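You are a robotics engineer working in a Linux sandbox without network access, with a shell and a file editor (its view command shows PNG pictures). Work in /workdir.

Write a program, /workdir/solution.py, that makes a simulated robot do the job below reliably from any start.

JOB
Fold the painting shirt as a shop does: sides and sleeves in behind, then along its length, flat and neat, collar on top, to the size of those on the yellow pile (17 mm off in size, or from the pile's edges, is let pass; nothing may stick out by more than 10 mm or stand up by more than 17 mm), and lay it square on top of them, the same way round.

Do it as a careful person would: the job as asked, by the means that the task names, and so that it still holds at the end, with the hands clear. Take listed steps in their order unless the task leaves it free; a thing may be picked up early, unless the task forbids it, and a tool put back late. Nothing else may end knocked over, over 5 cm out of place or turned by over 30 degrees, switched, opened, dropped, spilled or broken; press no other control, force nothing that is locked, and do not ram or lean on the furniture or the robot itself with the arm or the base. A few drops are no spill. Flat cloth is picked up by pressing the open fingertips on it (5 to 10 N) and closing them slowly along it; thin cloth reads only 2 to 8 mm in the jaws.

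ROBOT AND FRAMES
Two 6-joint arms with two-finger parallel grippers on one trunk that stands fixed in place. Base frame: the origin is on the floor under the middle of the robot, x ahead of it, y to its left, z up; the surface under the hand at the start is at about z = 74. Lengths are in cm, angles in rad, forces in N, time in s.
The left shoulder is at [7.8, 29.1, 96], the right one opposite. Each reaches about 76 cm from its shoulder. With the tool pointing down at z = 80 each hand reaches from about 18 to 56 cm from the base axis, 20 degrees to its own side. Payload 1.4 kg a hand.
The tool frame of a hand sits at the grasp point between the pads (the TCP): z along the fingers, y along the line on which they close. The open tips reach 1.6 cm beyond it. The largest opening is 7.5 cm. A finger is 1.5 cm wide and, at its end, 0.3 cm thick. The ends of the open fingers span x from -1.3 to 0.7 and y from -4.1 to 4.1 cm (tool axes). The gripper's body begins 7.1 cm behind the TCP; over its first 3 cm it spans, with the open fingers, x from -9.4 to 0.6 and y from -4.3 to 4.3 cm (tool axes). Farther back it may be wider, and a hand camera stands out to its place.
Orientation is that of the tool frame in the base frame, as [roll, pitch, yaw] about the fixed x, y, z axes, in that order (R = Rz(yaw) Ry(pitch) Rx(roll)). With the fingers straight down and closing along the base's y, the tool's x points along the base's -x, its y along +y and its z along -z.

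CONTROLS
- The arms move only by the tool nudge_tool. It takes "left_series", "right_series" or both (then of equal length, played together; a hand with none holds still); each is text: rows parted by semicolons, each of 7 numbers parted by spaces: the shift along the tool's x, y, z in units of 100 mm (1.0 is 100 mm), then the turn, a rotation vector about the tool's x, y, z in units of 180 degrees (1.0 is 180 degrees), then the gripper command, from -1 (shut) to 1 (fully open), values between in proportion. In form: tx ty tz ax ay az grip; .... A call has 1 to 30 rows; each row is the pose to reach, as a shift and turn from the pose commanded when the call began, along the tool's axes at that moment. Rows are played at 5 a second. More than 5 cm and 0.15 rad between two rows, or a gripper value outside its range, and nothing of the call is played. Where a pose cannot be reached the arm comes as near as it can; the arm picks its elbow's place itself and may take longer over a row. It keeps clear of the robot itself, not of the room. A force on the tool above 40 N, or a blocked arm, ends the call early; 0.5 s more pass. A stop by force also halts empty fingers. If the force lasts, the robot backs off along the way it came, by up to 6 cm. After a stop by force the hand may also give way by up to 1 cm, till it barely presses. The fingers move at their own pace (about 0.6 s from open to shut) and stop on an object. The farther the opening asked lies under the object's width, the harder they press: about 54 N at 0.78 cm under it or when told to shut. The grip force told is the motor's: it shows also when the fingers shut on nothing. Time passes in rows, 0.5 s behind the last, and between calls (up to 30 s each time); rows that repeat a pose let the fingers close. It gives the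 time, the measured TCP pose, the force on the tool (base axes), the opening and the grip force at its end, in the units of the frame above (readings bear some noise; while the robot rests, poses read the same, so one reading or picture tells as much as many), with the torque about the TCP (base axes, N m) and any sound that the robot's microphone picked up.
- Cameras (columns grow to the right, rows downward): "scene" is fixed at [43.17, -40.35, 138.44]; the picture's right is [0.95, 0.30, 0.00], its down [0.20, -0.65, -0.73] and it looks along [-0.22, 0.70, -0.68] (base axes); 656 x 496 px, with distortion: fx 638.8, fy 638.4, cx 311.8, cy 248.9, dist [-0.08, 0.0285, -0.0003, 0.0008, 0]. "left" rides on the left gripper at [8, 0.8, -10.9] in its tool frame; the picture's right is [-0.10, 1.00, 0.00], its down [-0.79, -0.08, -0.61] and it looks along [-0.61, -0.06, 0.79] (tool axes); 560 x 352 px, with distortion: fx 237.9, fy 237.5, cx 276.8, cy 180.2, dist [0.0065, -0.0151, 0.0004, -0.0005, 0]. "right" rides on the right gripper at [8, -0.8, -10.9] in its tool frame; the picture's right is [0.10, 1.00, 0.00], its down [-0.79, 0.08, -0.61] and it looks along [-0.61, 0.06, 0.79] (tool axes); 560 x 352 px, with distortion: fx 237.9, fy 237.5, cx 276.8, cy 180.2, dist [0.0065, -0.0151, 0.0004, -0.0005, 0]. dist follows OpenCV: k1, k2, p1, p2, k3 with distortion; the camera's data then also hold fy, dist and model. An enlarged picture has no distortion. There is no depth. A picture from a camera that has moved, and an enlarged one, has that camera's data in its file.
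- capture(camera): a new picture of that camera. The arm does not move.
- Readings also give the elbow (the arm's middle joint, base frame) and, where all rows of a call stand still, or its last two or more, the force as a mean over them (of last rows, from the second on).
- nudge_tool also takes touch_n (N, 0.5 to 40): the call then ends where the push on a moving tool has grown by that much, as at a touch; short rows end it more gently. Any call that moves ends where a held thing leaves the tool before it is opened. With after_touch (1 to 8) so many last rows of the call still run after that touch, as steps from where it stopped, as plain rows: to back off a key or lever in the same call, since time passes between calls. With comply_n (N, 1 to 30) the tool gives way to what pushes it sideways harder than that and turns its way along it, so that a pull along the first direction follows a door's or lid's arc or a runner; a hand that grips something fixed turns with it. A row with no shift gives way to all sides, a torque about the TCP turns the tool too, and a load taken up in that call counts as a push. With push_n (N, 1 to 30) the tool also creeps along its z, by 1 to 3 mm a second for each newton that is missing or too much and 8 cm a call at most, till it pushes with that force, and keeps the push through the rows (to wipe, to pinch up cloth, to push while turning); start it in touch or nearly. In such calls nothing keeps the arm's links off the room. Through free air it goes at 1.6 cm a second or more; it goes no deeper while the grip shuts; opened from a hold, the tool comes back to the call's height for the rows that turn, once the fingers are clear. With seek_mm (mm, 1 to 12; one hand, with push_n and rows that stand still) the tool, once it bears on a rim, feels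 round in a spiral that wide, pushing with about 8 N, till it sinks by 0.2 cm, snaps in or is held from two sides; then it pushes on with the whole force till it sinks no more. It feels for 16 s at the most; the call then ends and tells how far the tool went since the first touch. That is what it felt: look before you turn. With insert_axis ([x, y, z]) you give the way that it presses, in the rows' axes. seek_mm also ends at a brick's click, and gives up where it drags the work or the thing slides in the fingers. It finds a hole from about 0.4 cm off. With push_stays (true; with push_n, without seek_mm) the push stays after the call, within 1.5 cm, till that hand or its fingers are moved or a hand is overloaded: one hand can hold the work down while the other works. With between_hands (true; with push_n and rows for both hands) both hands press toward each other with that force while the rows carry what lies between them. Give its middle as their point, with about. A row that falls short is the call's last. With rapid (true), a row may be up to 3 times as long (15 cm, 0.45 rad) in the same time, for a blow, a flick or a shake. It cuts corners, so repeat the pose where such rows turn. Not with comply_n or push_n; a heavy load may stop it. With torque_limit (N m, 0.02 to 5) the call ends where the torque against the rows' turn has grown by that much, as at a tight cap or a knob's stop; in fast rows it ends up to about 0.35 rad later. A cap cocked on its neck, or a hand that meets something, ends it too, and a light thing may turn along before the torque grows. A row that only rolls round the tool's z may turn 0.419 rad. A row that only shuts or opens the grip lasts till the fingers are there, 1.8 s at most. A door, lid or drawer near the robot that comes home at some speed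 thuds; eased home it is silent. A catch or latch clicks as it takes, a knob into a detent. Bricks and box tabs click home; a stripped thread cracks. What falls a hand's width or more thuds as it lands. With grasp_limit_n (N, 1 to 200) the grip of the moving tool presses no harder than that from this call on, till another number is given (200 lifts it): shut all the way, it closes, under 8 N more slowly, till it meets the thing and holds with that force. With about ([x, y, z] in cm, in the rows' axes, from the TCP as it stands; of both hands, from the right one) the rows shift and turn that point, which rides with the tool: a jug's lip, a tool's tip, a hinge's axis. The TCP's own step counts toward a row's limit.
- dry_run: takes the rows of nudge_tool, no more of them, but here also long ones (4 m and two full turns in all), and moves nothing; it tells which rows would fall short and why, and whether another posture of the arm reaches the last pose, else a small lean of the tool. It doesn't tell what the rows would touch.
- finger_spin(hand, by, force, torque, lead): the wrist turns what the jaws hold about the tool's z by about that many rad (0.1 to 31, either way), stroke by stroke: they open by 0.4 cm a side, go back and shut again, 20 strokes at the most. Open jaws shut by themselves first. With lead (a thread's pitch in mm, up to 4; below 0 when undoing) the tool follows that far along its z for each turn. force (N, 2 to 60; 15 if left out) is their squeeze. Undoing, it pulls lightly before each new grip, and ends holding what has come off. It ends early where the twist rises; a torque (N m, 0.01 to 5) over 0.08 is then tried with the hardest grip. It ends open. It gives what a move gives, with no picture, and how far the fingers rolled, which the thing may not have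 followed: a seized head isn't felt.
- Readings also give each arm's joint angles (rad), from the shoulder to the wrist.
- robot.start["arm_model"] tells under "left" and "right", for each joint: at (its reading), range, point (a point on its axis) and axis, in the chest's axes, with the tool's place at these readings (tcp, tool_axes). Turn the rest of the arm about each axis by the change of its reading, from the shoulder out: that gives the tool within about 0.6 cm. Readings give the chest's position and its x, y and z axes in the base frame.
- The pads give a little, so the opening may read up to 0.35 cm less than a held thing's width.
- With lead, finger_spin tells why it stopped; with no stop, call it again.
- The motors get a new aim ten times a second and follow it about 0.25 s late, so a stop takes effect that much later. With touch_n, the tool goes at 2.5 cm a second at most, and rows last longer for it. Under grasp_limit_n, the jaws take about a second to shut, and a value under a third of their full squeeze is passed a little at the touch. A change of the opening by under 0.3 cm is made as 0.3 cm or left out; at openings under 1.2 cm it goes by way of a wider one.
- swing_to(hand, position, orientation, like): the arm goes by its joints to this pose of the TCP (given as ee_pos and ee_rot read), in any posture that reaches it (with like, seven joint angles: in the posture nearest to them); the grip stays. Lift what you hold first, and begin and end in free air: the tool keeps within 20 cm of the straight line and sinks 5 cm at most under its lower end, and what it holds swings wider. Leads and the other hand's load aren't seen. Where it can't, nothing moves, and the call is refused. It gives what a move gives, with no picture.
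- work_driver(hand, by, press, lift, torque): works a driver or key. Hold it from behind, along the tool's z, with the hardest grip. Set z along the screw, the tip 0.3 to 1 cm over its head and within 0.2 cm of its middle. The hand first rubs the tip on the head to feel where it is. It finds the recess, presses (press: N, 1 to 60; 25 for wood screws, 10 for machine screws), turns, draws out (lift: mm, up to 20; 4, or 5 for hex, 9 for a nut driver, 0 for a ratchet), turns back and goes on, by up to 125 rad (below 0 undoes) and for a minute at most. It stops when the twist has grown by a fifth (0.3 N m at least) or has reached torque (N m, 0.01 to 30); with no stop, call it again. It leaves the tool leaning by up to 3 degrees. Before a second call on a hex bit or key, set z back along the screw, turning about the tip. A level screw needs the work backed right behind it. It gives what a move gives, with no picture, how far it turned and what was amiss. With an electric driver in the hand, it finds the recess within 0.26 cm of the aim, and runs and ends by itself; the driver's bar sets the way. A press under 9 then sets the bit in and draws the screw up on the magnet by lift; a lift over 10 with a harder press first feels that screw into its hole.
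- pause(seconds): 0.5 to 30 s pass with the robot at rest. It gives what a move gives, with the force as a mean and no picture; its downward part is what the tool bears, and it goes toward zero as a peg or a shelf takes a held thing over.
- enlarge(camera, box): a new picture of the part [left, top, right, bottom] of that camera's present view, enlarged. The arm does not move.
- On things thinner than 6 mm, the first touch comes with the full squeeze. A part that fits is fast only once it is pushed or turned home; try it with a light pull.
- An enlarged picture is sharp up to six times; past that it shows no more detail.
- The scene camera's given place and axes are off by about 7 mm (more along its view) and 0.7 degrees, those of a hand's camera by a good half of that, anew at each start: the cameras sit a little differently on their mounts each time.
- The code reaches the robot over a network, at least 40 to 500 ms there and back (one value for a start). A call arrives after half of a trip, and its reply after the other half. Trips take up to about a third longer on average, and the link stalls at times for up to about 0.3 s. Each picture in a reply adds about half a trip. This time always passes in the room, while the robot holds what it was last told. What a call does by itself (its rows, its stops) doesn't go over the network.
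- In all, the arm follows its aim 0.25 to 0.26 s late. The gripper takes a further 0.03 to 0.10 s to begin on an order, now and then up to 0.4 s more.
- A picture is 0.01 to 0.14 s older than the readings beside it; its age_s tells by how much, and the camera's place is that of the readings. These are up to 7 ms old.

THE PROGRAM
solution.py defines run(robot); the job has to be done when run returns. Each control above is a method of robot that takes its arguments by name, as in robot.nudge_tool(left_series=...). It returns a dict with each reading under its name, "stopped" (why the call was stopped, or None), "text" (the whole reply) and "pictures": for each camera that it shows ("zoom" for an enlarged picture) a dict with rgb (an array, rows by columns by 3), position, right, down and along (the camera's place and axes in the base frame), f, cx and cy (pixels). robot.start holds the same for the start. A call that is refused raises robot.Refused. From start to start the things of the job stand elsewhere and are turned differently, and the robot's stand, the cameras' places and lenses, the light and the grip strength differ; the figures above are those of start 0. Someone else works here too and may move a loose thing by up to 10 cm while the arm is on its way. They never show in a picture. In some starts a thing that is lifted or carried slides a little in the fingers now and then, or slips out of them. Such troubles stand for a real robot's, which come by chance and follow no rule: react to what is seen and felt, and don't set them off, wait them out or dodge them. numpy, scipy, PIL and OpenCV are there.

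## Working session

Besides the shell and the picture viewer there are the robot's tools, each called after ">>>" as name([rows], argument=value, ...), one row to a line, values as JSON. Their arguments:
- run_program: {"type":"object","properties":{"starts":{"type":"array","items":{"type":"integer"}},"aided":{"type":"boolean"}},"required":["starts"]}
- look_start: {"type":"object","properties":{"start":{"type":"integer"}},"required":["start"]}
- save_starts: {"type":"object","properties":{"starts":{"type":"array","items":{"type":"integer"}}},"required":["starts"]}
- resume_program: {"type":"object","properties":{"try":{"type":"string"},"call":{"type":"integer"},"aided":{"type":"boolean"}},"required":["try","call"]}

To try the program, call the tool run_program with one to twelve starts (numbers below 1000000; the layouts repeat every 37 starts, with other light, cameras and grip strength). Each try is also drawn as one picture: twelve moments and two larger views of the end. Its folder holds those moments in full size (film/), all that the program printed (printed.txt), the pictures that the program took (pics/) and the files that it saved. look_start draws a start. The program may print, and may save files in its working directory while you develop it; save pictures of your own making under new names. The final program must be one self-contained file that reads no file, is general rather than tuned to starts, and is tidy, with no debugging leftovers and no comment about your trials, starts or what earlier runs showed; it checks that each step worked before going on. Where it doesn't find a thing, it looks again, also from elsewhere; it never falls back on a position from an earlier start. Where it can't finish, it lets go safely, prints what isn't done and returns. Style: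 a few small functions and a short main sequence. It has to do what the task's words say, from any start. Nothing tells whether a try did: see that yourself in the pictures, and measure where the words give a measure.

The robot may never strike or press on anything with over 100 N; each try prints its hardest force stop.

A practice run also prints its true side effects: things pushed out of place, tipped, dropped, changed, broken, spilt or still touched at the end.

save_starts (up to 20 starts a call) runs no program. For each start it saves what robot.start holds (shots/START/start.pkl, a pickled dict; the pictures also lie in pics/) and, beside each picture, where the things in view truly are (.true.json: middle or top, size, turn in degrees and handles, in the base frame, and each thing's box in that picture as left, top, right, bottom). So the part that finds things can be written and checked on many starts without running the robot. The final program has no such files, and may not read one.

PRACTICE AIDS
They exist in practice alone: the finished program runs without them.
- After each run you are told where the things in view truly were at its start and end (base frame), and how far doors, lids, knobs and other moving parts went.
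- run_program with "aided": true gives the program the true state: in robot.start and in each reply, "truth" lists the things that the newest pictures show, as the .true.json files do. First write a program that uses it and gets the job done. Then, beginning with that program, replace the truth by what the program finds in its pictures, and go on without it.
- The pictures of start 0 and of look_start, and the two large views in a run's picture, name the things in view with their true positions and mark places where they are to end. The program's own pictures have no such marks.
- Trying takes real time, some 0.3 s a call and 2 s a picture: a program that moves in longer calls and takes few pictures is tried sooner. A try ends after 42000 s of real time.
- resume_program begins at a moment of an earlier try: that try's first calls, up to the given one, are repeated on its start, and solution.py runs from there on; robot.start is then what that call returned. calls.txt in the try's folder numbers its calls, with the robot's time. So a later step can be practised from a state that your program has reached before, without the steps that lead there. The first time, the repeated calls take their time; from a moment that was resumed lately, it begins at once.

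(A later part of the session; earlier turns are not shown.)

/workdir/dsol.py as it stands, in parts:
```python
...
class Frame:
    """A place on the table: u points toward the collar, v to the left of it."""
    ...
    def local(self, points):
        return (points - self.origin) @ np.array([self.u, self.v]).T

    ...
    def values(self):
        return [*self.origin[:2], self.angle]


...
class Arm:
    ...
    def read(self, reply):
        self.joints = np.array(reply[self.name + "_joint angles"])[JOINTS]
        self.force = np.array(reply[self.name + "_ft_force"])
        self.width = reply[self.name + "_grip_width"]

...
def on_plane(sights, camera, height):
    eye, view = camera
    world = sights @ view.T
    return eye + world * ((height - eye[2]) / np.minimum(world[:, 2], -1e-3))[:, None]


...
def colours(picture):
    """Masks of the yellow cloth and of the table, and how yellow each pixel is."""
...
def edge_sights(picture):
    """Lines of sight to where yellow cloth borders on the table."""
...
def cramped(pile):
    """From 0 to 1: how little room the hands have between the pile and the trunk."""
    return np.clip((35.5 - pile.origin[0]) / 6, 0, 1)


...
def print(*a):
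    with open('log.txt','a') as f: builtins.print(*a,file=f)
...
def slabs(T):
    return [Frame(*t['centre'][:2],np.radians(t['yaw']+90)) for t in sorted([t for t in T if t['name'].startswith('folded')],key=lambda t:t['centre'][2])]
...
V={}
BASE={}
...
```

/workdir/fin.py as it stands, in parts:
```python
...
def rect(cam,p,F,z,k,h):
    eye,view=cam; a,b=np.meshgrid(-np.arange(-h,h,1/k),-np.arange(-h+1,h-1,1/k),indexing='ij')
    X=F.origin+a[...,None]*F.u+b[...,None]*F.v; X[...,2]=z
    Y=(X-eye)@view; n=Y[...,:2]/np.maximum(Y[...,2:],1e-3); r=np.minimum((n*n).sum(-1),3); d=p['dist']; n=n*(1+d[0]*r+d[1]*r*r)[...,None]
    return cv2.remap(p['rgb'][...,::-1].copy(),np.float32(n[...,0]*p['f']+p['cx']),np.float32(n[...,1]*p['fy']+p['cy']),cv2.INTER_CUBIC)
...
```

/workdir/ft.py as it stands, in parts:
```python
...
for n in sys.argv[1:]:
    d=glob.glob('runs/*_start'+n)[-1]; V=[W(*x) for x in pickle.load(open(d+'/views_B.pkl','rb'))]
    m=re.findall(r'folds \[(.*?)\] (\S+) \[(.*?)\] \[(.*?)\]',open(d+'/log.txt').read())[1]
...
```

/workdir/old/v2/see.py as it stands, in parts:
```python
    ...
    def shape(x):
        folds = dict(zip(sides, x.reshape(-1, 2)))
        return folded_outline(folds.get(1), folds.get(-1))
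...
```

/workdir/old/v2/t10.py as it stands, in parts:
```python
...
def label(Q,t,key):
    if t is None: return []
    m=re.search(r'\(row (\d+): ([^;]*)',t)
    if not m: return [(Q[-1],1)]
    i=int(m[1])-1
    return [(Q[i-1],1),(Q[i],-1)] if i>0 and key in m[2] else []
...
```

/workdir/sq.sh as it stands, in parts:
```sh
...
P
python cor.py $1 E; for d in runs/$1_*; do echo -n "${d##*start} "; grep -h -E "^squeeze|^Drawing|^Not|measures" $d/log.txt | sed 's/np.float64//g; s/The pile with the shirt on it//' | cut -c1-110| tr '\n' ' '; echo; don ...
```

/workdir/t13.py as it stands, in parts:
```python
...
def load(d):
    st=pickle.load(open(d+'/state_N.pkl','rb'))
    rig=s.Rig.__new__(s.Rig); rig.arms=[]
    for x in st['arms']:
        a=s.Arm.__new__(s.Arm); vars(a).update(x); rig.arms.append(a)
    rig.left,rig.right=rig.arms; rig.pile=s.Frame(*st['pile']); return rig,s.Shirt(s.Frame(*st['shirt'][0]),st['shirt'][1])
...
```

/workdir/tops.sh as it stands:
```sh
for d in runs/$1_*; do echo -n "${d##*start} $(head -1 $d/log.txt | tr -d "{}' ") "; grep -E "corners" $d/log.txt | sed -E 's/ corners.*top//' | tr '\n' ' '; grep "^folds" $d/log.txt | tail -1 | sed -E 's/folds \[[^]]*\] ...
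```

>>> run_program(starts=[1122,1123,1124,1125,1126,1127,1128,1129,1130,1131,1132,1133])

```text
start 1122: the program ran to its end; ended at 262 s after 166 calls; force stops 0; side effects: none; picture: runs/048_start1122/film.png
truly, at the start (base frame, cm): painting shirt middle [42.5, 4.7, 74.2], its own corners (two of the hem, then the upper outer ends) [[19.5, 21.5, 74.2], [19.2, -11.8, 74.2], [53.8, -20.6, 74.3], [54.2, 29.8, 74.3]], the middle of its top edge [62.8, 4.6, 74.2], 100% lying open; folded painting shirt middle [42.4, -41.3, 77.1], turned -108.0 degrees; folded painting shirt middle [43.4, -41.1, 75.0], turned -110.0 degrees
truly, at the end (base frame, cm): painting shirt middle [43.0, -41.2, 79.4], its own corners (two of the hem, then the upper outer ends) [[51.9, -41.7, 78.6], [51.4, -47.4, 78.6], [49.5, -36.7, 80.2], [45.8, -44.0, 79.0]], the middle of its top edge [53.2, -45.5, 78.3], 27% lying open; folded painting shirt middle [43.4, -41.4, 77.1], turned -108.0 degrees; folded painting shirt middle [44.4, -41.5, 75.0], turned -109.0 degrees
The pile with the shirt on it measures 22.4 by 19.8 cm.

start 1123: the program ran to its end; ended at 284 s after 162 calls; force stops 0; side effects: none; picture: runs/048_start1123/film.png
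truly, at the start (base frame, cm): painting shirt middle [49.1, 2.1, 74.2], its own corners (two of the hem, then the upper outer ends) [[24.5, 16.5, 74.2], [27.6, -16.7, 74.2], [62.9, -22.0, 74.3], [58.2, 28.3, 74.3]], the middle of its top edge [69.3, 4.0, 74.2], 100% lying open; folded painting shirt middle [37.8, -43.6, 77.1], turned -78.0 degrees; folded painting shirt middle [38.8, -42.4, 75.0], turned -80.0 degrees
truly, at the end (base frame, cm): painting shirt middle [36.5, -43.2, 79.4], its own corners (two of the hem, then the upper outer ends) [[45.4, -37.3, 79.0], [46.0, -44.7, 78.8], [39.2, -37.6, 79.5], [42.3, -48.0, 79.2]], the middle of its top edge [47.2, -41.9, 78.3], 26% lying open; folded painting shirt middle [37.5, -43.2, 77.1], turned -82.0 degrees; folded painting shirt middle [38.7, -42.3, 75.0], turned -82.0 degrees
The pile with the shirt on it measures 22.1 by 18.0 cm.

start 1124: the program ran to its end; ended at 268 s after 170 calls; force stops 0; side effects: none; picture: runs/048_start1124/film.png
truly, at the start (base frame, cm): painting shirt middle [47.1, 0.0, 74.2], its own corners (two of the hem, then the upper outer ends) [[21.2, 11.9, 74.2], [27.6, -20.8, 74.2], [63.2, -22.5, 74.3], [53.5, 27.0, 74.3]], the middle of its top edge [67.0, 3.9, 74.2], 100% lying open; folded painting shirt middle [45.3, -45.6, 77.1], turned -114.0 degrees; folded painting shirt middle [46.2, -45.2, 75.0], turned -117.0 degrees
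truly, at the end (base frame, cm): painting shirt middle [46.4, -45.1, 79.4], its own corners (two of the hem, then the upper outer ends) [[55.2, -46.2, 78.3], [52.9, -50.8, 78.3], [52.8, -40.4, 80.2], [52.4, -50.6, 79.4]], the middle of its top edge [55.6, -50.2, 78.3], 26% lying open; folded painting shirt middle [46.6, -45.8, 77.1], turned -115.0 degrees; folded painting shirt middle [47.1, -45.5, 75.0], turned -116.0 degrees
The pile with the shirt on it measures 22.7 by 19.3 cm.

start 1125: the program ran to its end; ended at 256 s after 174 calls; force stops 0; side effects: none; picture: runs/048_start1125/film.png
truly, at the start (base frame, cm): painting shirt middle [46.0, -1.4, 74.2], its own corners (two of the hem, then the upper outer ends) [[21.8, 13.6, 74.2], [24.1, -19.6, 74.2], [59.2, -25.7, 74.3], [55.7, 24.6, 74.3]], the middle of its top edge [66.2, 0.1, 74.2], 100% lying open; folded painting shirt middle [46.9, -48.3, 77.1], turned -115.0 degrees; folded painting shirt middle [47.8, -47.8, 75.0], turned -118.0 degrees
truly, at the end (base frame, cm): painting shirt middle [47.5, -48.5, 79.2], its own corners (two of the hem, then the upper outer ends) [[54.6, -50.2, 78.6], [53.7, -53.3, 78.5], [55.9, -49.1, 79.1], [49.7, -51.6, 79.1]], the middle of its top edge [57.7, -54.8, 78.3], 30% lying open; folded painting shirt middle [48.0, -48.6, 77.1], turned -117.0 degrees; folded painting shirt middle [48.8, -48.3, 75.0], turned -118.0 degrees
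The pile with the shirt on it measures 23.4 by 20.3 cm.

start 1126: the program ran to its end; ended at 226 s after 137 calls; force stops 0; side effects: none; picture: runs/048_start1126/film.png
truly, at the start (base frame, cm): painting shirt middle [46.9, 1.8, 74.2], its own corners (two of the hem, then the upper outer ends) [[22.3, 16.2, 74.2], [25.4, -17.0, 74.2], [60.7, -22.3, 74.3], [56.0, 27.9, 74.3]], the middle of its top edge [67.1, 3.6, 74.2], 100% lying open; folded painting shirt middle [31.0, -31.7, 77.1], turned -90.0 degrees; folded painting shirt middle [32.0, -31.4, 75.0], turned -92.0 degrees
truly, at the end (base frame, cm): painting shirt middle [30.0, -31.8, 79.4], its own corners (two of the hem, then the upper outer ends) [[38.9, -30.6, 78.4], [38.7, -33.0, 78.7], [35.0, -25.5, 80.1], [35.6, -35.9, 79.2]], the middle of its top edge [41.4, -33.3, 78.3], 27% lying open; folded painting shirt middle [31.0, -31.7, 77.1], turned -90.0 degrees; folded painting shirt middle [32.0, -31.4, 75.0], turned -92.0 degrees
The pile with the shirt on it measures 22.6 by 19.1 cm.

start 1127: the program ran to its end; ended at 291 s after 167 calls; force stops 0; side effects: none; picture: runs/048_start1127/film.png
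truly, at the start (base frame, cm): painting shirt middle [46.2, 0.1, 74.2], its own corners (two of the hem, then the upper outer ends) [[19.0, 8.8, 74.2], [29.3, -22.9, 74.2], [64.8, -20.4, 74.3], [49.3, 27.6, 74.3]], the middle of its top edge [65.5, 6.3, 74.2], 100% lying open; folded painting shirt middle [34.7, -46.4, 77.1], turned -107.0 degrees; folded painting shirt middle [35.7, -46.3, 75.0], turned -109.0 degrees
truly, at the end (base frame, cm): painting shirt middle [35.0, -45.5, 79.2], its own corners (two of the hem, then the upper outer ends) [[44.0, -45.7, 78.8], [41.1, -53.4, 78.5], [40.3, -40.6, 79.8], [41.1, -50.1, 78.9]], the middle of its top edge [45.9, -49.0, 78.7], 28% lying open; folded painting shirt middle [35.2, -46.3, 77.1], turned -109.0 degrees; folded painting shirt middle [36.1, -46.3, 75.0], turned -110.0 degrees
The pile with the shirt on it measures 22.7 by 19.5 cm.

start 1128: the program ran to its end; ended at 274 s after 161 calls; force stops 0; side effects: none; picture: runs/048_start1128/film.png
truly, at the start (base frame, cm): painting shirt middle [52.3, 10.9, 74.2], its own corners (two of the hem, then the upper outer ends) [[27.7, 25.4, 74.2], [30.8, -7.8, 74.2], [66.0, -13.2, 74.3], [61.4, 37.0, 74.3]], the middle of its top edge [72.5, 12.7, 74.2], 100% lying open; folded painting shirt middle [45.1, -35.5, 77.1], turned -97.0 degrees; folded painting shirt middle [46.1, -35.8, 75.0], turned -99.0 degrees
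truly, at the end (base frame, cm): painting shirt middle [44.8, -33.8, 79.4], its own corners (two of the hem, then the upper outer ends) [[54.2, -33.1, 78.8], [55.5, -37.6, 78.7], [46.3, -29.7, 79.9], [47.6, -30.9, 79.9]], the middle of its top edge [55.8, -35.1, 78.6], 25% lying open; folded painting shirt middle [46.3, -34.4, 77.1], turned -94.0 degrees; folded painting shirt middle [47.1, -34.7, 75.0], turned -94.0 degrees
The pile with the shirt on it measures 22.6 by 18.1 cm.

start 1129: the program ran to its end; ended at 366 s after 181 calls; force stops 0; side effects: none; picture: runs/048_start1129/film.png
truly, at the start (base frame, cm): painting shirt middle [50.9, 6.9, 74.2], its own corners (two of the hem, then the upper outer ends) [[25.8, 20.3, 74.2], [30.2, -12.7, 74.2], [65.6, -16.6, 74.3], [58.9, 33.4, 74.3]], the middle of its top edge [71.0, 9.6, 74.2], 100% lying open; folded painting shirt middle [40.7, -43.8, 77.1], turned -68.0 degrees; folded painting shirt middle [41.5, -43.0, 75.0], turned -71.0 degrees
truly, at the end (base frame, cm): painting shirt middle [38.2, -44.0, 79.4], its own corners (two of the hem, then the upper outer ends) [[45.7, -39.0, 78.7], [44.4, -43.8, 79.3], [39.8, -38.6, 79.8], [43.4, -47.7, 79.2]], the middle of its top edge [49.3, -39.8, 78.3], 27% lying open; folded painting shirt middle [39.3, -44.3, 77.1], turned -72.0 degrees; folded painting shirt middle [40.3, -43.6, 75.0], turned -72.0 degrees
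The pile with the shirt on it measures 23.1 by 18.6 cm.

start 1130: the program ran to its end; ended at 254 s after 152 calls; force stops 0; side effects: none; picture: runs/048_start1130/film.png
truly, at the start (base frame, cm): painting shirt middle [42.2, 13.9, 74.2], its own corners (two of the hem, then the upper outer ends) [[20.3, 32.2, 74.2], [17.9, -1.1, 74.2], [51.8, -12.1, 74.3], [55.5, 38.2, 74.3]], the middle of its top edge [62.4, 12.4, 74.2], 100% lying open; folded painting shirt middle [36.0, -37.0, 77.1], turned -87.0 degrees; folded painting shirt middle [37.1, -36.4, 75.0], turned -90.0 degrees
truly, at the end (base frame, cm): painting shirt middle [35.6, -36.2, 79.3], its own corners (two of the hem, then the upper outer ends) [[44.5, -32.5, 78.8], [45.6, -39.4, 78.6], [38.8, -32.1, 79.1], [39.5, -40.3, 79.4]], the middle of its top edge [47.0, -36.3, 78.3], 27% lying open; folded painting shirt middle [36.0, -36.7, 77.1], turned -90.0 degrees; folded painting shirt middle [37.1, -36.5, 75.0], turned -91.0 degrees
The pile with the shirt on it measures 23.2 by 19.1 cm.

start 1131: the program ran to its end; ended at 285 s after 161 calls; force stops 0; side effects: none; picture: runs/048_start1131/film.png
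truly, at the start (base frame, cm): painting shirt middle [50.7, 8.5, 74.2], its own corners (two of the hem, then the upper outer ends) [[23.8, 18.1, 74.2], [33.0, -13.9, 74.2], [68.7, -12.6, 74.3], [54.7, 35.8, 74.2]], the middle of its top edge [70.2, 14.1, 74.2], 100% lying open; folded painting shirt middle [41.0, -35.5, 77.1], turned -60.0 degrees; folded painting shirt middle [41.6, -35.0, 75.0], turned -62.0 degrees
truly, at the end (base frame, cm): painting shirt middle [39.6, -35.7, 79.3], its own corners (two of the hem, then the upper outer ends) [[46.6, -28.3, 78.6], [48.3, -32.4, 78.7], [40.9, -29.3, 79.6], [45.8, -38.4, 79.3]], the middle of its top edge [49.6, -30.3, 78.3], 27% lying open; folded painting shirt middle [40.4, -35.8, 77.1], turned -62.0 degrees; folded painting shirt middle [41.0, -35.6, 75.0], turned -64.0 degrees
The pile with the shirt on it measures 22.8 by 18.7 cm.

start 1132: the program ran to its end; ended at 250 s after 167 calls; force stops 0; side effects: none; picture: runs/048_start1132/film.png
truly, at the start (base frame, cm): painting shirt middle [45.9, 0.9, 74.2], its own corners (two of the hem, then the upper outer ends) [[20.2, 13.3, 74.2], [26.0, -19.5, 74.2], [61.6, -22.0, 74.3], [52.9, 27.8, 74.3]], the middle of its top edge [65.9, 4.4, 74.2], 100% lying open; folded painting shirt middle [32.9, -40.6, 77.1], turned -112.0 degrees; folded painting shirt middle [33.8, -40.2, 75.0], turned -115.0 degrees
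truly, at the end (base frame, cm): painting shirt middle [33.0, -40.7, 79.3], its own corners (two of the hem, then the upper outer ends) [[42.0, -41.8, 78.6], [40.0, -45.5, 78.6], [40.8, -39.7, 80.3], [36.4, -44.1, 79.2]], the middle of its top edge [42.5, -46.3, 78.3], 28% lying open; folded painting shirt middle [33.4, -40.6, 77.1], turned -115.0 degrees; folded painting shirt middle [34.3, -40.3, 75.0], turned -116.0 degrees
The pile with the shirt on it measures 22.4 by 20.1 cm.

start 1133: the program ran to its end; ended at 236 s after 159 calls; force stops 0; side effects: none; picture: runs/048_start1133/film.png
truly, at the start (base frame, cm): painting shirt middle [43.9, 2.6, 74.2], its own corners (two of the hem, then the upper outer ends) [[18.6, 15.8, 74.2], [23.3, -17.2, 74.2], [58.8, -20.8, 74.3], [51.7, 29.2, 74.3]], the middle of its top edge [64.0, 5.4, 74.2], 100% lying open; folded painting shirt middle [31.0, -32.5, 77.1], turned -90.0 degrees; folded painting shirt middle [32.0, -32.1, 75.0], turned -92.0 degrees
truly, at the end (base frame, cm): painting shirt middle [30.0, -31.8, 79.4], its own corners (two of the hem, then the upper outer ends) [[40.2, -28.7, 78.6], [38.4, -35.1, 78.6], [33.8, -26.9, 79.7], [33.1, -34.7, 79.0]], the middle of its top edge [41.7, -31.3, 78.3], 26% lying open; folded painting shirt middle [31.4, -32.2, 77.1], turned -87.0 degrees; folded painting shirt middle [32.6, -31.6, 75.0], turned -89.0 degrees
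The pile with the shirt on it measures 22.8 by 18.0 cm.
```

```bash
cd /workdir && OMP_NUM_THREADS=1 python un.py 048 both
```

```text
(no output)
```

View /workdir/pics/U.png

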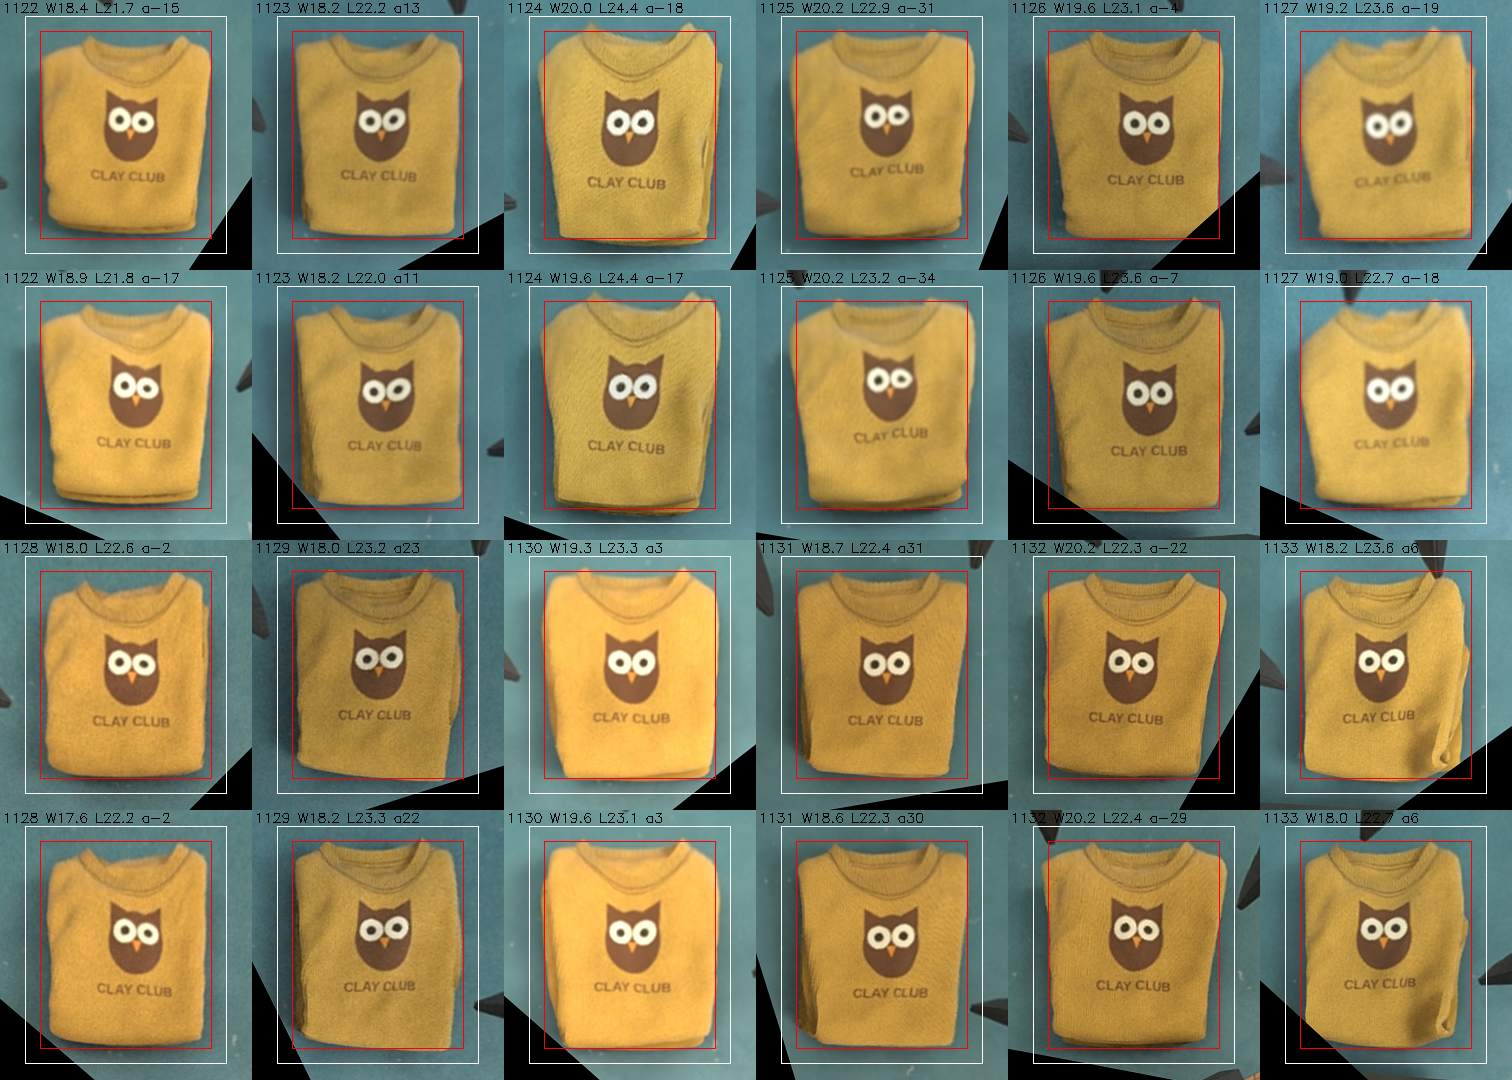

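```bash
cd /workdir && for r in $(seq -w 10 43); do echo -n "0$r: "; for d in runs/0${r}_*; do head -1 $d/log.txt 2>/dev/null | tr -d "{}' " | cut -c1-70; done | sort | uniq -c | awk '{printf "%s*%s | ", $1,$2}' | cut -c1-420; echo; done
```

```text
010: 
011: 
012: 1*[0.50.50.50.60.50.50.60.70.70.70.80.90.90.80.80.70.60.6 | 

013: 1*[5.22.93.54.55.77.16.63.2.92.82.72.52.21.91.81.71.71.6 | 

014: 1*(3.4,8,0.4,2.3,19,3.5,9,8.3,0) | 1*(4,10,0.2,2.6,18.5,4.5,9,8.3,23) | 1*(4,6,0.4,2.6,18.5,4.5,9,8.6,23) | 1*(4,8,0,2.6,18.5,4.5,9,8.5,0) | 1*(4,8,0,3.4,18.5,5.5,9,8.3,23) | 1*(4,8,0.4,2,18.5,4.5,6,8.3,10) | 1*(4,8,0.4,2.6,17,4.5,9,8.3,10) | 1*(4,8,0.4,2.6,18.5,4.5,9,8,0) | 1*(4,8,0.4,2.6,20,4.5,9,8.3,5) | 1*(4,8,0.4,3.4,18.5,4.5,12,8,0) | 1*(4,8,0.6,2.6,18.5,4.5,9,8.3,14) | 1*(4.5,8,0.4,3,18.5,5,9,8.3,14) | 

015: 
016: 1*(3.4,8,9,0.2,0,18,3.5,9,1.3,0) | 1*(4,10,9,0.2,0,18,4.5,9,1.3,23) | 1*(4,6,9,0.2,0,18,4.5,9,1,23) | 1*(4,8,9,0,0,18,4.5,9,1,0) | 1*(4,8,9,0,0.7,18,5.5,9,1.3,23) | 1*(4,8,9,0.2,-0.5,18,4.5,6,1.3,10) | 1*(4,8,9,0.2,0,17,4.5,9,1.3,10) | 1*(4,8,9,0.2,0,18,4.5,9,1.3,5) | 1*(4,8,9,0.2,0,19,4.5,9,2,5) | 1*(4,8,9,0.4,0,18,4.5,9,1.5,0) | 1*(4,8,9,0.4,0.7,18,4.5,12,1.5,0) | 1*(4.5,8,9,0.4,0,18,5,9,1.3,14) | 

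017: 1*(10,0.5,4.5,9,4,0,0.8,6,9) | 1*(10,0.5,7.5,6,3.5,0,1,7.5,9) | 1*(10,1,6,20,3.5,6,0.6,6,9) | 1*(9,0,6,9,3,12,0.3,5,8) | 1*(9,0,7.5,14,2,12,0.8,6,6.5) | 1*(9,0,7.5,9,4,12,0.8,7.5,8) | 1*(9.5,0,6,14,3,0,0.5,5,11) | 1*(9.5,0,6,9,4,0,0.8,6,11) | 1*(9.5,0,7.5,9,5,0,1,6,6.5) | 1*(9.5,0.5,7.5,14,4,0,1,6,8) | 1*(9.5,0.5,7.5,9,3,0,0.5,5,8) | 1*(9.5,0.5,7.5,9,4,0,0.8,6,8) | 

018: 1*((8.5,9.5),(8.5,9.5),-3,5,5,1,8,1,2,0.7,6,24,11.5) | 1*((9,9),(8,8),-2,6,4,1,8,1,1,0.3,5.5,13,11.5) | 1*((9,9),(8.5,8.5),-1,6,4,0.5,4,0,0,0.5,5.5,13,12.5) | 1*((9,9),(8.5,8.5),-2,6,4,0.5,14,0,1,0.7,6,16,10) | 1*((9,9),(8.5,8.5),-2,6,4,0.5,8,0,1,0.5,5.5,13,11.5) | 1*((9,9),(8.5,8.5),-2,7.5,4,0,8,1,1,0.5,7,13,11.5) | 1*((9,9),(8.5,8.5),-3,6,3,0.5,8,0,1,0.5,5.5,16,11.5) | 1*((9,9),(9,9),-3,5,3,1,14,0,3,0.5,5.5,11.5,10

019: 1*left[-0.0.2-0.51.7-0.3-1.1][-0.260.19-0.08][0.10.2-0.1] | 1*left[-0.20.5-0.1-2.8-1.9-4.2][-0.72-0.010.28][0.20.10.2] | 1*left[-0.4-0.10.1-0.5-2.42.8][0.33-0.360.14][-0.0.1-0.] | 1*left[-1.2-0.0.32.70.-0.5][-0.130.110.09][-0.10.4-0.1] | 1*left[0.40.5-1.5-0.7-0.30.1][0.66-0.28-0.39][-0.10.50.] | 1*left[0.41.2-1.12.0.1-1.2][-0.32-0.260.06][0.40.30.2] | 1*left[0.51.3-1.23.21.42.2][0.34-0.28-0.35][0.10.-0.] | 1*left[1.5

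020: 1*STOPstopped(lefthand):thearmwasblocked(forearmonsomethingoutside);thec | 1*STOPstopped(lefthand):theforceonthetoolpasseditslimitat75N(thereadings | 1*STOPstopped(righthand):theforceonthetoolpasseditslimitat134N(thereadin | 

021: 1* | 1*c1:(8,8),c2:(8.5,9.5),h:0.2 | 1*c1:(8.5,8),inset:4 | 1*c1:(8.5,9),c2:(8.5,9) | 1*c2:(8.5,8.5),h:0.2 | 1*far:11,down:26,lean:0.15 | 1*far:14,down:24 | 1*far:15,down:21 | 1*far:15,down:21,taut:0.5 | 1*far:16,down:18,lean:0.15 | 1*lift:26,far:16,down:22 | 1*w:6,inset:5 | 

022: 1* | 1*c1:(8.8,8.4),c2:(8.3,8.3),pat:4.8 | 1*c1:(9,8.2),c2:(8.5,7.8),taut:1.2 | 1*c1:(9.3,9),c2:(7.8,7.6),pat:5.2 | 1*drag:1,pat:4.8 | 1*far:10,end:-8.8,pat:5.2 | 1*half:3.5 | 1*half:5 | 1*half:5,w:6,taut:1.2 | 1*pat:5.2 | 1*w:4 | 1*w:6,far:13 | 

023: 1*half:6.3,pb:6 | 1*pa:12,pb:12,pc:15 | 1*pa:6,pb:6 | 1*pb:15 | 1*pb:6 | 1*pb:6,half:3 | 1*pb:6,w:7 | 1*taut:1.8,w:6 | 1*w:6,F:14 | 1*w:6,half:6.3 | 1*w:7,F:12 | 1*w:7.4,half:3.3 | 

024: 2* | 1*c1:(10.6,9.3),c2:(9.6,8.1) | 1*c1:(10.6,9.3),c2:(9.6,8.1),sh:4.9,sf:2 | 1*c1:(10.6,9.3),c2:(9.6,8.1),sh:6 | 1*far:9,down:24 | 1*far:9,down:24,sh:4.9,sf:2 | 1*half:4.8 | 1*half:4.8,sh:4.9,sf:2 | 1*half:4.8,sh:6 | 1*sh:4.9,sf:2 | 1*sh:6 | 

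025: 2* | 2*slope:0.15 | 3*st:0.7 | 2*st:0.7,slope:0.15 | 2*st:1.5 | 1*st:1.5,slope:0.15 | 

026: 3* | 4*c1:(8,9.5),c2:(7,8.5) | 5*c1:(8.6,9.3),c2:(7.6,8.3) | 

027: 2*drag:(4.5,3.5) | 1*drag:(4.5,3.5),low:(7,3) | 2*guard:(0,1.5) | 1*guard:(0,1.5),high:20 | 1*high:20 | 1*low:(7,3) | 1*low:(7,3),guard:(0,1.5) | 3*span:16.5 | 

028: 4* | 2*drag:(3.5,2) | 2*high:16.5 | 3*span:14.5 | 1*span:14.5,high:16.5 | 

029: 6* | 3*drag:(3.5,2.8) | 3*drag:(4.5,2) | 

030: 7* | 5*cg:5 | 

031: 8* | 4*cg:5.8 | 

032: 6* | 6*cg:3.2 | 

033: 12* | 

034: 
035: 4*hang:(-0.3,0.03),end:(0.7,-0.08) | 4*hang:(0.2,0.22),end:(1,-0.1) | 4*hang:(0.7,0.14),end:(0.7,-0.08) | 

036: 6*asym:0 | 6*asym:0.08 | 

037: 
038: 
039: 
040: 12*None | 

041: 4*sq:8.2,sl:0.3 | 4*sq:8.6,sl:0.05 | 4*sq:9.0,sl:0.3 | 

042: 
043: 1*plan10.00.560.1gap7.0 | 
```

```bash
cd /workdir && cat fin.py reg2.py sz.py; python - <<'E'
import pickle
T=pickle.load(open('runs/047_start4164/views_E.pkl','rb'))[0][1]['truth']
for t in T: print(t)
E
```

```text
"fin.py RUN TAG [cols] [k]: rectified views of the shirt on the pile, with its sizes"
import sys,glob,pickle,cv2,numpy as np,re
import dsol as s
from scipy import ndimage as ndi
def rect(cam,p,F,z,k,h):
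    eye,view=cam; a,b=np.meshgrid(-np.arange(-h,h,1/k),-np.arange(-h+1,h-1,1/k),indexing='ij')
    X=F.origin+a[...,None]*F.u+b[...,None]*F.v; X[...,2]=z
    Y=(X-eye)@view; n=Y[...,:2]/np.maximum(Y[...,2:],1e-3); r=np.minimum((n*n).sum(-1),3); d=p['dist']; n=n*(1+d[0]*r+d[1]*r*r)[...,None]
    return cv2.remap(p['rgb'][...,::-1].copy(),np.float32(n[...,0]*p['f']+p['cx']),np.float32(n[...,1]*p['fy']+p['cy']),cv2.INTER_CUBIC)
if __name__=='__main__':
    A=sys.argv; ims=[]; cols=int(A[3]) if len(A)>3 else 6; k=float(A[4]) if len(A)>4 else 9; h=15
    for f in sorted(glob.glob(f'/workdir/runs/{A[1]}_*/views_{A[2]}.pkl')):
        V=pickle.load(open(f,'rb')); d=f.rsplit('/',1)[0]; F=s.Frame(*pickle.load(open(d+'/state_N.pkl','rb'))['pile'])
        R=[rect(c,p,F,79.3,k,h) for c,p in V]; im=R[0].copy(); hole=ndi.binary_dilation(im.sum(2)==0,iterations=4); im[hole]=R[-1][hole]
        cv2.rectangle(im,(int((h-1-9.45)*k),int((h-11.45)*k)),(int((h-1+9.45)*k),int((h+11.45)*k)),(0,0,255)); cv2.rectangle(im,(int((h-1-11.15)*k),int((h-13.15)*k)),(int((h-1+11.15)*k),int((h+13.15)*k)),(255,255,255))
        m=s.colours(dict(rgb=im[...,::-1]))[0]; m=ndi.binary_fill_holes(m); l=ndi.label(m)[0]; m=ndi.binary_erosion(l==l[int(h*k),int(h*k)])
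        T=[t for t in V[0][1]['truth'] if t['name']=='painting shirt']; top=T[0]['top_z']-78.2 if T else 0
        cv2.putText(im,'%s W%.1f L%.1f H%.1f'%(d.split('start')[-1],m.any(0).sum()/k,m.any(1).sum()/k,top),(2,12),0,.45,(0,0,0),1); ims.append(im)
    ims+=[ims[0]*0]*(-len(ims)%cols)
    cv2.imwrite('/workdir/pics/C.png',np.vstack([np.hstack(ims[i:i+cols]) for i in range(0,len(ims),cols)]))
import sys,glob,pickle,cv2,numpy as np,re
import dsol as s
from fin import rect
from scipy import ndimage as ndi
k,h=9,15; D=[]
for run in sys.argv[1:]:
  for d in sorted(glob.glob(f'/workdir/runs/{run}_*')):
    try: V=pickle.load(open(d+'/views_E.pkl','rb')); st=pickle.load(open(d+'/state_N.pkl','rb'))
    except Exception: continue
    F=s.Frame(*st['pile']); log=open(d+'/log.txt').read(); sol=open(d+'/solution.py').read()
    B=eval(re.search(r'^BASE=(.*)$',sol,re.M)[1]); B.update(eval(log.split('\n')[0]) or {}); folds=st['shirt'][1]; first=list(folds)[0]; f,g=folds.values()
    R=[rect(c,p,F,79.3,k,h) for c,p in V]; im=R[0].copy(); hole=ndi.binary_dilation(im.sum(2)==0,iterations=4); im[hole]=R[-1][hole]
    m=s.colours(dict(rgb=im[...,::-1]))[0]; m=ndi.binary_fill_holes(m); l=ndi.label(m)[0]; m=ndi.binary_erosion(l==l[int(h*k),int(h*k)])
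    T=[t for t in V[0][1]['truth'] if t['name']=='painting shirt'][0]; G=(s.slabs(V[0][1]['truth']) or [F])[-1]; c=G.local(np.array(T['corners'])); top=c[c[:,0]>0,1]*first; bot=c[c[:,0]<0,1]*first
    if 'asym' in B: l1,l2,t=.16+B['asym'],.16-B['asym'],.5
    elif 'hang' in B: l1=l2=B['hang'][1]; t=B['hang'][0]
    elif 'leans' in log: l1,l2=np.abs(eval(re.search(r'leans (.*)',log)[1]))[::first]; t=.5
    else: l1=l2=0; t=.7
    e=lambda x:x[0]+(x[1]-x[0])*.76
    D.append(dict(n=d[-12:],cg=B.get('cg',4)-3.85,t=t-.5,l1=l1,l2=l2,sh=f[1]+g[1]-15.6,hem=f[0]+g[0]-16.7,e1=e(f)-8.2,e2=e(g)-7.7,cr=s.cramped(F),right=first<0,px=F.origin[0]-39,new=run>='036',
      W=m.any(0).sum()/k,L=m.any(1).sum()/k,H=T['top_z']-78.2,s1=top.max()-bot.mean(),s2=bot.mean()-top.min(),neck=G.local(np.array(T['neck']))[0],fold=c[c[:,0]<0,0].mean(),foldb=bot.mean()*first,neckb=G.local(np.array(T['neck']))[1]))
pickle.dump(D,open('D.pkl','wb'))
def fit(y,xs):
    A=np.array([[1]+[d[x] for x in xs] for d in D],float); Y=np.array([d[y] for d in D]); b=np.linalg.lstsq(A,Y,rcond=None)[0]; sd=(Y-A@b).std(ddof=A.shape[1]); se=np.sqrt(np.diag(np.linalg.inv(A.T@A)))*sd
    print(y,' '.join('%s %.2f±%.2f'%t for t in zip(['1']+xs,b,se)),'sd %.2f'%sd)
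for y in ('W','s1','s2','H'): fit(y,'cg t l1 l2 sh hem cr'.split()); fit(y,'cg t l1 l2 e1 e2 cr'.split())
for y in ('L','neck','fold','foldb','neckb'): fit(y,'new cr px right'.split())
print({x:np.std([d[x] for d in D]).round(2) for x in ('sh','e1','e2')},len(D))
import sys,glob,pickle,numpy as np,subprocess
import dsol as s
class W:
    def __init__(v,c,p): v.c=c; v.edges=s.edge_sights(p); v.eyes=s.eye_sights(p)
    def camera(v): return v.c
for l in subprocess.run(['python','reg.py']+sys.argv[1:],capture_output=True,text=True).stdout.strip().split('\n'):
    n=l.split()[0]; d='/workdir/runs/'+n.replace('_','_start'); F=s.Frame(*pickle.load(open(d+'/state_N.pkl','rb'))['pile']); o=n
    for t in 'LCE':
        V=[W(*x) for x in pickle.load(open(d+'/views_%s.pkl'%t,'rb'))]
        p=F.local(s.edge_points(V,s.LAYERS[2])); p=p[(abs(p)<s.PILE_HALF+4).all(1)]
        lo,hi=np.percentile(p,(.5,99.5),axis=0); o+='  %s %.1f x %.1f'%(t,*(hi-lo)[::-1])
    print(o,' ',l[l.index(' W '):])
{'name': 'painting shirt', 'centre': [35.9, -30.4, 79.3], 'corners': [[25.5, -22.9, 79.2], [26.6, -39.5, 78.7], [46.6, -39.4, 78.4], [47.0, -21.3, 78.0]], 'top_z': 81.1, 'own_corners': [[44.0, -26.7, 78.5], [45.6, -33.0, 78.7], [39.3, -26.4, 79.0], [42.2, -36.6, 80.0]], 'lies_open': 0.29, 'neck': [47.7, -30.4, 77.9]}
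{'name': 'folded painting shirt', 'centre': [35.9, -30.7, 77.1], 'size': [18.9, 22.9, 2.1], 'yaw': -88.0, 'tilt': 0, 'foot_top_z': [76.1, 78.2]}
{'name': 'folded painting shirt', 'centre': [37.2, -30.3, 75.0], 'size': [18.9, 22.9, 2.1], 'yaw': -89.0, 'tilt': 0, 'foot_top_z': [73.8, 76.2]}
```

```bash
cd /workdir && cat > reg3.py <<'E'
import sys,glob,pickle,cv2,numpy as np,re
import dsol as s
from fin import rect
from scipy import ndimage as ndi
k,h=9,15; D=[]
for run in sys.argv[1:]:
  for d in sorted(glob.glob(f'/workdir/runs/{run}_*')):
    try: V=pickle.load(open(d+'/views_E.pkl','rb')); st=pickle.load(open(d+'/state_N.pkl','rb'))
    except Exception: continue
    F=s.Frame(*st['pile']); log=open(d+'/log.txt').read(); sol=open(d+'/solution.py').read()
    B=eval(re.search(r'^BASE=(.*)$',sol,re.M)[1]); B.update(eval(log.split('\n')[0]) or {}); folds=st['shirt'][1]; first=list(folds)[0]; f,g=folds.values()
    R=[rect(c,p,F,79.3,k,h) for c,p in V]; im=R[0].copy(); hole=ndi.binary_dilation(im.sum(2)==0,iterations=4); im[hole]=R[-1][hole]
    m=s.colours(dict(rgb=im[...,::-1]))[0]; m=ndi.binary_fill_holes(m); l=ndi.label(m)[0]; m=ndi.binary_erosion(l==l[int(h*k),int(h*k)])
    T=[t for t in V[0][1]['truth'] if t['name']=='painting shirt'][0]; G=(s.slabs(V[0][1]['truth']) or [F])[-1]; c=G.local(np.array(T['corners'])); top=c[c[:,0]>0,1]*first; bot=c[c[:,0]<0,1]*first
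    cg=B.get('cg',4)
    if run>='040': cg=np.clip(3.85-.3*(f[1]+g[1]-15.6),3.4,4.1)-.25*s.cramped(F)
    if 'leans' in B: l1,l2=np.abs(B['leans'])[::first]; t=.5
    elif run in('044','045'): l1,l2,t=.22,.08,.5
    elif run=='047': l1,l2=[.19+.03*first,.07][::first]; t=.5
    elif 'asym' in B: l1,l2,t=.16+B['asym'],.16-B['asym'],.5
    elif 'hang' in B: l1=l2=B['hang'][1]; t=B['hang'][0]
    elif 'leans' in log: l1,l2=np.abs(eval(re.search(r'leans (.*)',log)[1]))[::first]; t=.5
    else: l1=l2=0; t=.7
    # narrow shirt: measured half widths along its length
    S=s.Frame(*st['shirt'][0]); P=S.local(np.concatenate([s.on_plane(s.edge_sights(p),c,s.CLOTH+.4) for c,p in pickle.load(open(d+'/views_B.pkl','rb'))]))
    def hw(a,side):
        q=P[(abs(P[:,0]-a)<2.5)&(abs(P[:,1]*side-8.5)<4.5),1]*side; return np.median(q) if len(q) else 8
    o=np.array(eval(re.search(r'B corners (.*) top',log)[1])); sl=o[2:4,1][::-first]*first
    mid=(folds[1]-folds[-1]).mean()/2*first
    D.append(dict(n=d[-13:],cg=cg-3.85,t=t-.5,l1=l1-.22,l2=l2-.08,sh=f[1]+g[1]-15.6,hem=f[0]+g[0]-16.7,cr=s.cramped(F),right=first<0,px=F.origin[0]-39,
      m1=hw(22,first)-mid-8,m2=hw(22,-first)+mid-8,u1=hw(37,first)-8,u2=hw(37,-first)-7.7,sl1=sl[0],sl2=sl[1],
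      W=m.any(0).sum()/k,Wc=np.ptp(top),Wb=np.ptp(bot),H=T['top_z']-78.2,s1=top.max()-bot.mean(),s2=bot.mean()-top.min()))
pickle.dump(D,open('D3.pkl','wb'))
def fit(y,xs):
    A=np.array([[1]+[d[x] for x in xs] for d in D],float); Y=np.array([d[y] for d in D]); b=np.linalg.lstsq(A,Y,rcond=None)[0]; sd=(Y-A@b).std(ddof=A.shape[1]); se=np.sqrt(np.diag(np.linalg.inv(A.T@A)))*sd
    print(y,' '.join('%s %.2f±%.2f'%t for t in zip(['1']+xs,b,se)),'sd %.2f'%sd)
for y in ('W','Wc','Wb','s1','s2','H'): fit(y,'cg l1 l2 sh cr right'.split()); fit(y,'cg l1 l2 m1 m2 u1 u2 sl1 sl2 cr right'.split())
print({x:(np.mean([d[x] for d in D]).round(2),np.std([d[x] for d in D]).round(2)) for x in 'sh m1 m2 u1 u2 sl1 sl2'.split()},len(D))
E
OMP_NUM_THREADS=1 python reg3.py 030 031 032 033 035 036 040 044 046 047 | sed 's/np.float64//g'
```

```text
W 1 18.53±0.16 cg 1.13±0.14 l1 -3.08±1.13 l2 -1.50±1.67 sh 0.36±0.10 cr -0.17±0.24 right -0.15±0.21 sd 0.78
W 1 18.32±0.33 cg 1.10±0.15 l1 -2.93±1.12 l2 -1.51±1.64 m1 -0.62±0.39 m2 0.47±0.55 u1 0.33±0.24 u2 0.52±0.22 sl1 0.06±0.03 sl2 0.09±0.07 cr -0.18±0.24 right -0.21±0.23 sd 0.76
Wc 1 17.49±0.27 cg 1.20±0.24 l1 -4.12±1.86 l2 -1.65±2.76 sh 0.42±0.16 cr -0.14±0.39 right -0.61±0.35 sd 1.29
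Wc 1 17.19±0.56 cg 1.37±0.27 l1 -4.26±1.92 l2 -1.39±2.81 m1 -0.10±0.68 m2 -0.52±0.94 u1 0.60±0.41 u2 1.05±0.38 sl1 0.02±0.04 sl2 0.06±0.13 cr -0.06±0.41 right -0.72±0.39 sd 1.30
Wb 1 15.97±0.13 cg 0.34±0.11 l1 0.30±0.88 l2 0.86±1.30 sh 0.53±0.08 cr 0.13±0.19 right -0.24±0.16 sd 0.61
Wb 1 16.12±0.23 cg 0.22±0.11 l1 0.47±0.78 l2 0.28±1.14 m1 0.47±0.27 m2 1.01±0.38 u1 0.24±0.17 u2 0.20±0.16 sl1 0.00±0.02 sl2 -0.06±0.05 cr 0.26±0.17 right -0.04±0.16 sd 0.53
s1 1 9.35±0.21 cg 0.84±0.19 l1 -0.86±1.48 l2 -0.47±2.19 sh 0.19±0.13 cr -0.32±0.31 right -0.24±0.27 sd 1.03
s1 1 9.00±0.45 cg 0.90±0.21 l1 -0.91±1.53 l2 -0.32±2.24 m1 -0.20±0.54 m2 -0.73±0.75 u1 0.63±0.33 u2 0.46±0.30 sl1 -0.01±0.04 sl2 0.03±0.10 cr -0.28±0.32 right -0.46±0.31 sd 1.04
s2 1 8.13±0.24 cg 0.36±0.21 l1 -3.27±1.64 l2 -1.18±2.43 sh 0.23±0.14 cr 0.18±0.35 right -0.36±0.31 sd 1.14
s2 1 8.19±0.50 cg 0.47±0.23 l1 -3.35±1.69 l2 -1.06±2.48 m1 0.10±0.60 m2 0.21±0.83 u1 -0.03±0.36 u2 0.58±0.34 sl1 0.03±0.04 sl2 0.03±0.11 cr 0.22±0.36 right -0.26±0.35 sd 1.15
H 1 3.19±0.06 cg -0.13±0.06 l1 0.89±0.45 l2 -1.61±0.66 sh -0.01±0.04 cr 0.03±0.09 right 0.32±0.08 sd 0.31
H 1 3.35±0.12 cg -0.14±0.06 l1 0.74±0.40 l2 -1.31±0.58 m1 -0.57±0.14 m2 0.57±0.20 u1 0.13±0.09 u2 -0.03±0.08 sl1 -0.00±0.01 sl2 -0.08±0.03 cr 0.05±0.08 right 0.36±0.08 sd 0.27
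{'sh': ((-0.19), (0.75)), 'm1': ((-0.13), (0.35)), 'm2': ((0.01), (0.31)), 'u1': ((0.35), (0.65)), 'u2': ((-0.16), (0.45)), 'sl1': ((-5.43), (3.18)), 'sl2': ((4.29), (1.42))} 118
```

```bash
cd /workdir && d=$(ls -d runs/024_* | head -1); grep -n -B8 -A14 "V\['sh'\]" $d/solution.py | cut -c1-190 | head -50; d=$(ls -d runs/025_* | head -1); grep -n "V\['st'\]" $d/solution.py | cut -c1-220
```

```text
1071-    try:
1072-        TAG[0]='P'; shirt=Shirt(find_shirt(rig),{}); print('shirt err',fmt(true_frame(robot.start['truth']).way_to(shirt.place)))
1073-        find_pile(rig,shirt); home=rig.pile; save(rig)
1074-        side=first_side(rig,shirt)
1075-        TAG[0]='A'; shirt=fold_side(rig,shirt,side,V['c1']); report_shirt(shirt.place)
1076-        TAG[0]='B'; shirt=fold_side(rig,shirt,-side,V['c2']); report_shirt(shirt.place)
1077-        TAG[0]='N'; fold_onto_pile(rig,shirt); check(rig,'C'); save(rig)
1078-        attempt(rig,pat,[(5,4.8),(5,-4.8),(0,-4.8),(0,4.8),(-5,4.8),(-5,-4.8),(-9.7,-4.8),(-9.7,4.8)]); check(rig,'E')
1079:        attempt(rig,stroke,(4,3),(0,1.5),np.pi/2,V['sh'],V['sf']); check(rig,'S')
1080:        attempt(rig,stroke,(-3,0),(1.5,0),0,V['sh'],V['sf']); check(rig,'T')
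1081:        attempt(rig,stroke,(-7,0),(-1.5,0),0,V['sh'],V['sf']); check(rig,'U')
1082-        TAG[0]='D'; slide_pile(rig,None,home,2.9)
1083-    except (Failed,robot.Refused) as e: print('FAIL',e)
1084-    print('real',time.time()-t)
867:    drag, t, k, h, b = V['drag'], V['st'], V['slope'], V['high'], V['back']
```

```bash
cd /workdir && d=$(ls -d runs/024_* | head -1); grep -A16 "^def stroke" $d/solution.py | cut -c1-220; bash tops.sh 024 | cut -c1-100
```

```text
def stroke(rig, start, shift, yaw, height, force):
    """Lay the open fingertips lightly on the folded shirt and draw it along."""
    arm = nearer_arm(rig, rig.pile.origin)
    rows = [[*rig.pile.at(*point, height), rig.pile.angle + yaw, 0] for point in np.linspace(start, np.add(start, shift), 4)]
    path = plan(rig, np.array(rows), [{arm: (0, 0)}], level=True)
    approach(rig, {arm: arm.true(path[0][arm])}, path[0], OPEN)
    follow(rig, [shifted(path[0], up * UP) for up in (5, 2)] + [{arm: arm.pressing(path[0][arm], force)}], OPEN)
    p0, f0 = arm.pose()[0], arm.force[2]  #DEBUG
    follow(rig, [{arm: arm.pressing(postures[arm], force)} for postures in path[1:]], OPEN)
    print('stroke', shift, (rig.pile.local(arm.pose()[0]) - rig.pile.local(p0)).round(1), (p0[2] - TABLE).round(1), (arm.pose()[0][2] - TABLE).round(1), f0, arm.force[2])  #DEBUG
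    follow(rig, [shifted(path[-1], up * UP) for up in (2, 5, 9)], OPEN)


# ---------------------------------------------------------------- the pile

def within_reach(pile):
    """A place to which the pile can be slid sideways, and where both hands reach it."""
40 half:4.8,sh:6 A 76.1 B 76.3 C 82.7 E 81.4 S 81.4 T 81.5 U 81.6 [1, -1] [10.2  8.7  8.8  8.5]  lef
41  A 76.5 B 77.1 C 82.3 E 81.9 S 81.8 T 81.9 U 81.6 [-1, 1] [ 8.2  7.  10.3  7.5]  left 0.69  right
43 half:4.8 A 76.1 B 76.1 C 81.9 E 81.0 S 81.1 T 81.1 U 81.2 [1, -1] [10.3  9.6  9.9  7.7]  left 0.6
45 half:4.8,sh:4.9,sf:2 A 76.0 B 76.3 C 81.4 E 80.9 S 80.9 T 81.0 U 81.0 [1, -1] [9.4 9.5 9.5 7.5]  
46 far:9,down:24 A 76.2 B 76.5 [1, -1] [ 8.5  8.7 10.1  7.6]  left 0.26  right 0.33  FAIL the pile c
51 far:9,down:24,sh:4.9,sf:2 A 76.1 B 76.6 C 82.4 E 81.6 S 81.6 T 81.7 U 81.7 [1, -1] [7.5 8.  9.7 7
57 sh:4.9,sf:2 A 76.2 B 76.5 C 81.7 E 80.9 S 80.9 T 81.0 U 80.9 [-1, 1] [8.3 9.1 9.7 7.5]  left 0.70
59 sh:6 A 76.3 B 77.0 C 82.2 E 81.4 S 81.4 T 81.4 U 81.3 [1, -1] [10.6  8.9  8.6  6. ]  left 0.70  r
60  A 76.1 B 76.5 [1, -1] [8.9 8.5 9.7 7.8]  left 0.39  right 0.40  FAIL the pile could not be slid 
68 c1:(10.6,9.3),c2:(9.6,8.1) A 76.3 B 76.1 C 82.5 E 81.1 S 81.2 T 81.1 U 81.1 [1, -1] [11.1  8.8 10
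69 c1:(10.6,9.3),c2:(9.6,8.1),sh:4.9,sf:2 A 76.1 B 76.3 C 82.4 E 81.2 S 81.2 T 81.4 U 81.3 [1, -1] [
71 c1:(10.6,9.3),c2:(9.6,8.1),sh:6 A 76.3 B 76.0 C 81.7 E 81.6 S 81.6 T 81.6 U 81.5 [1, -1] [11.   8
```

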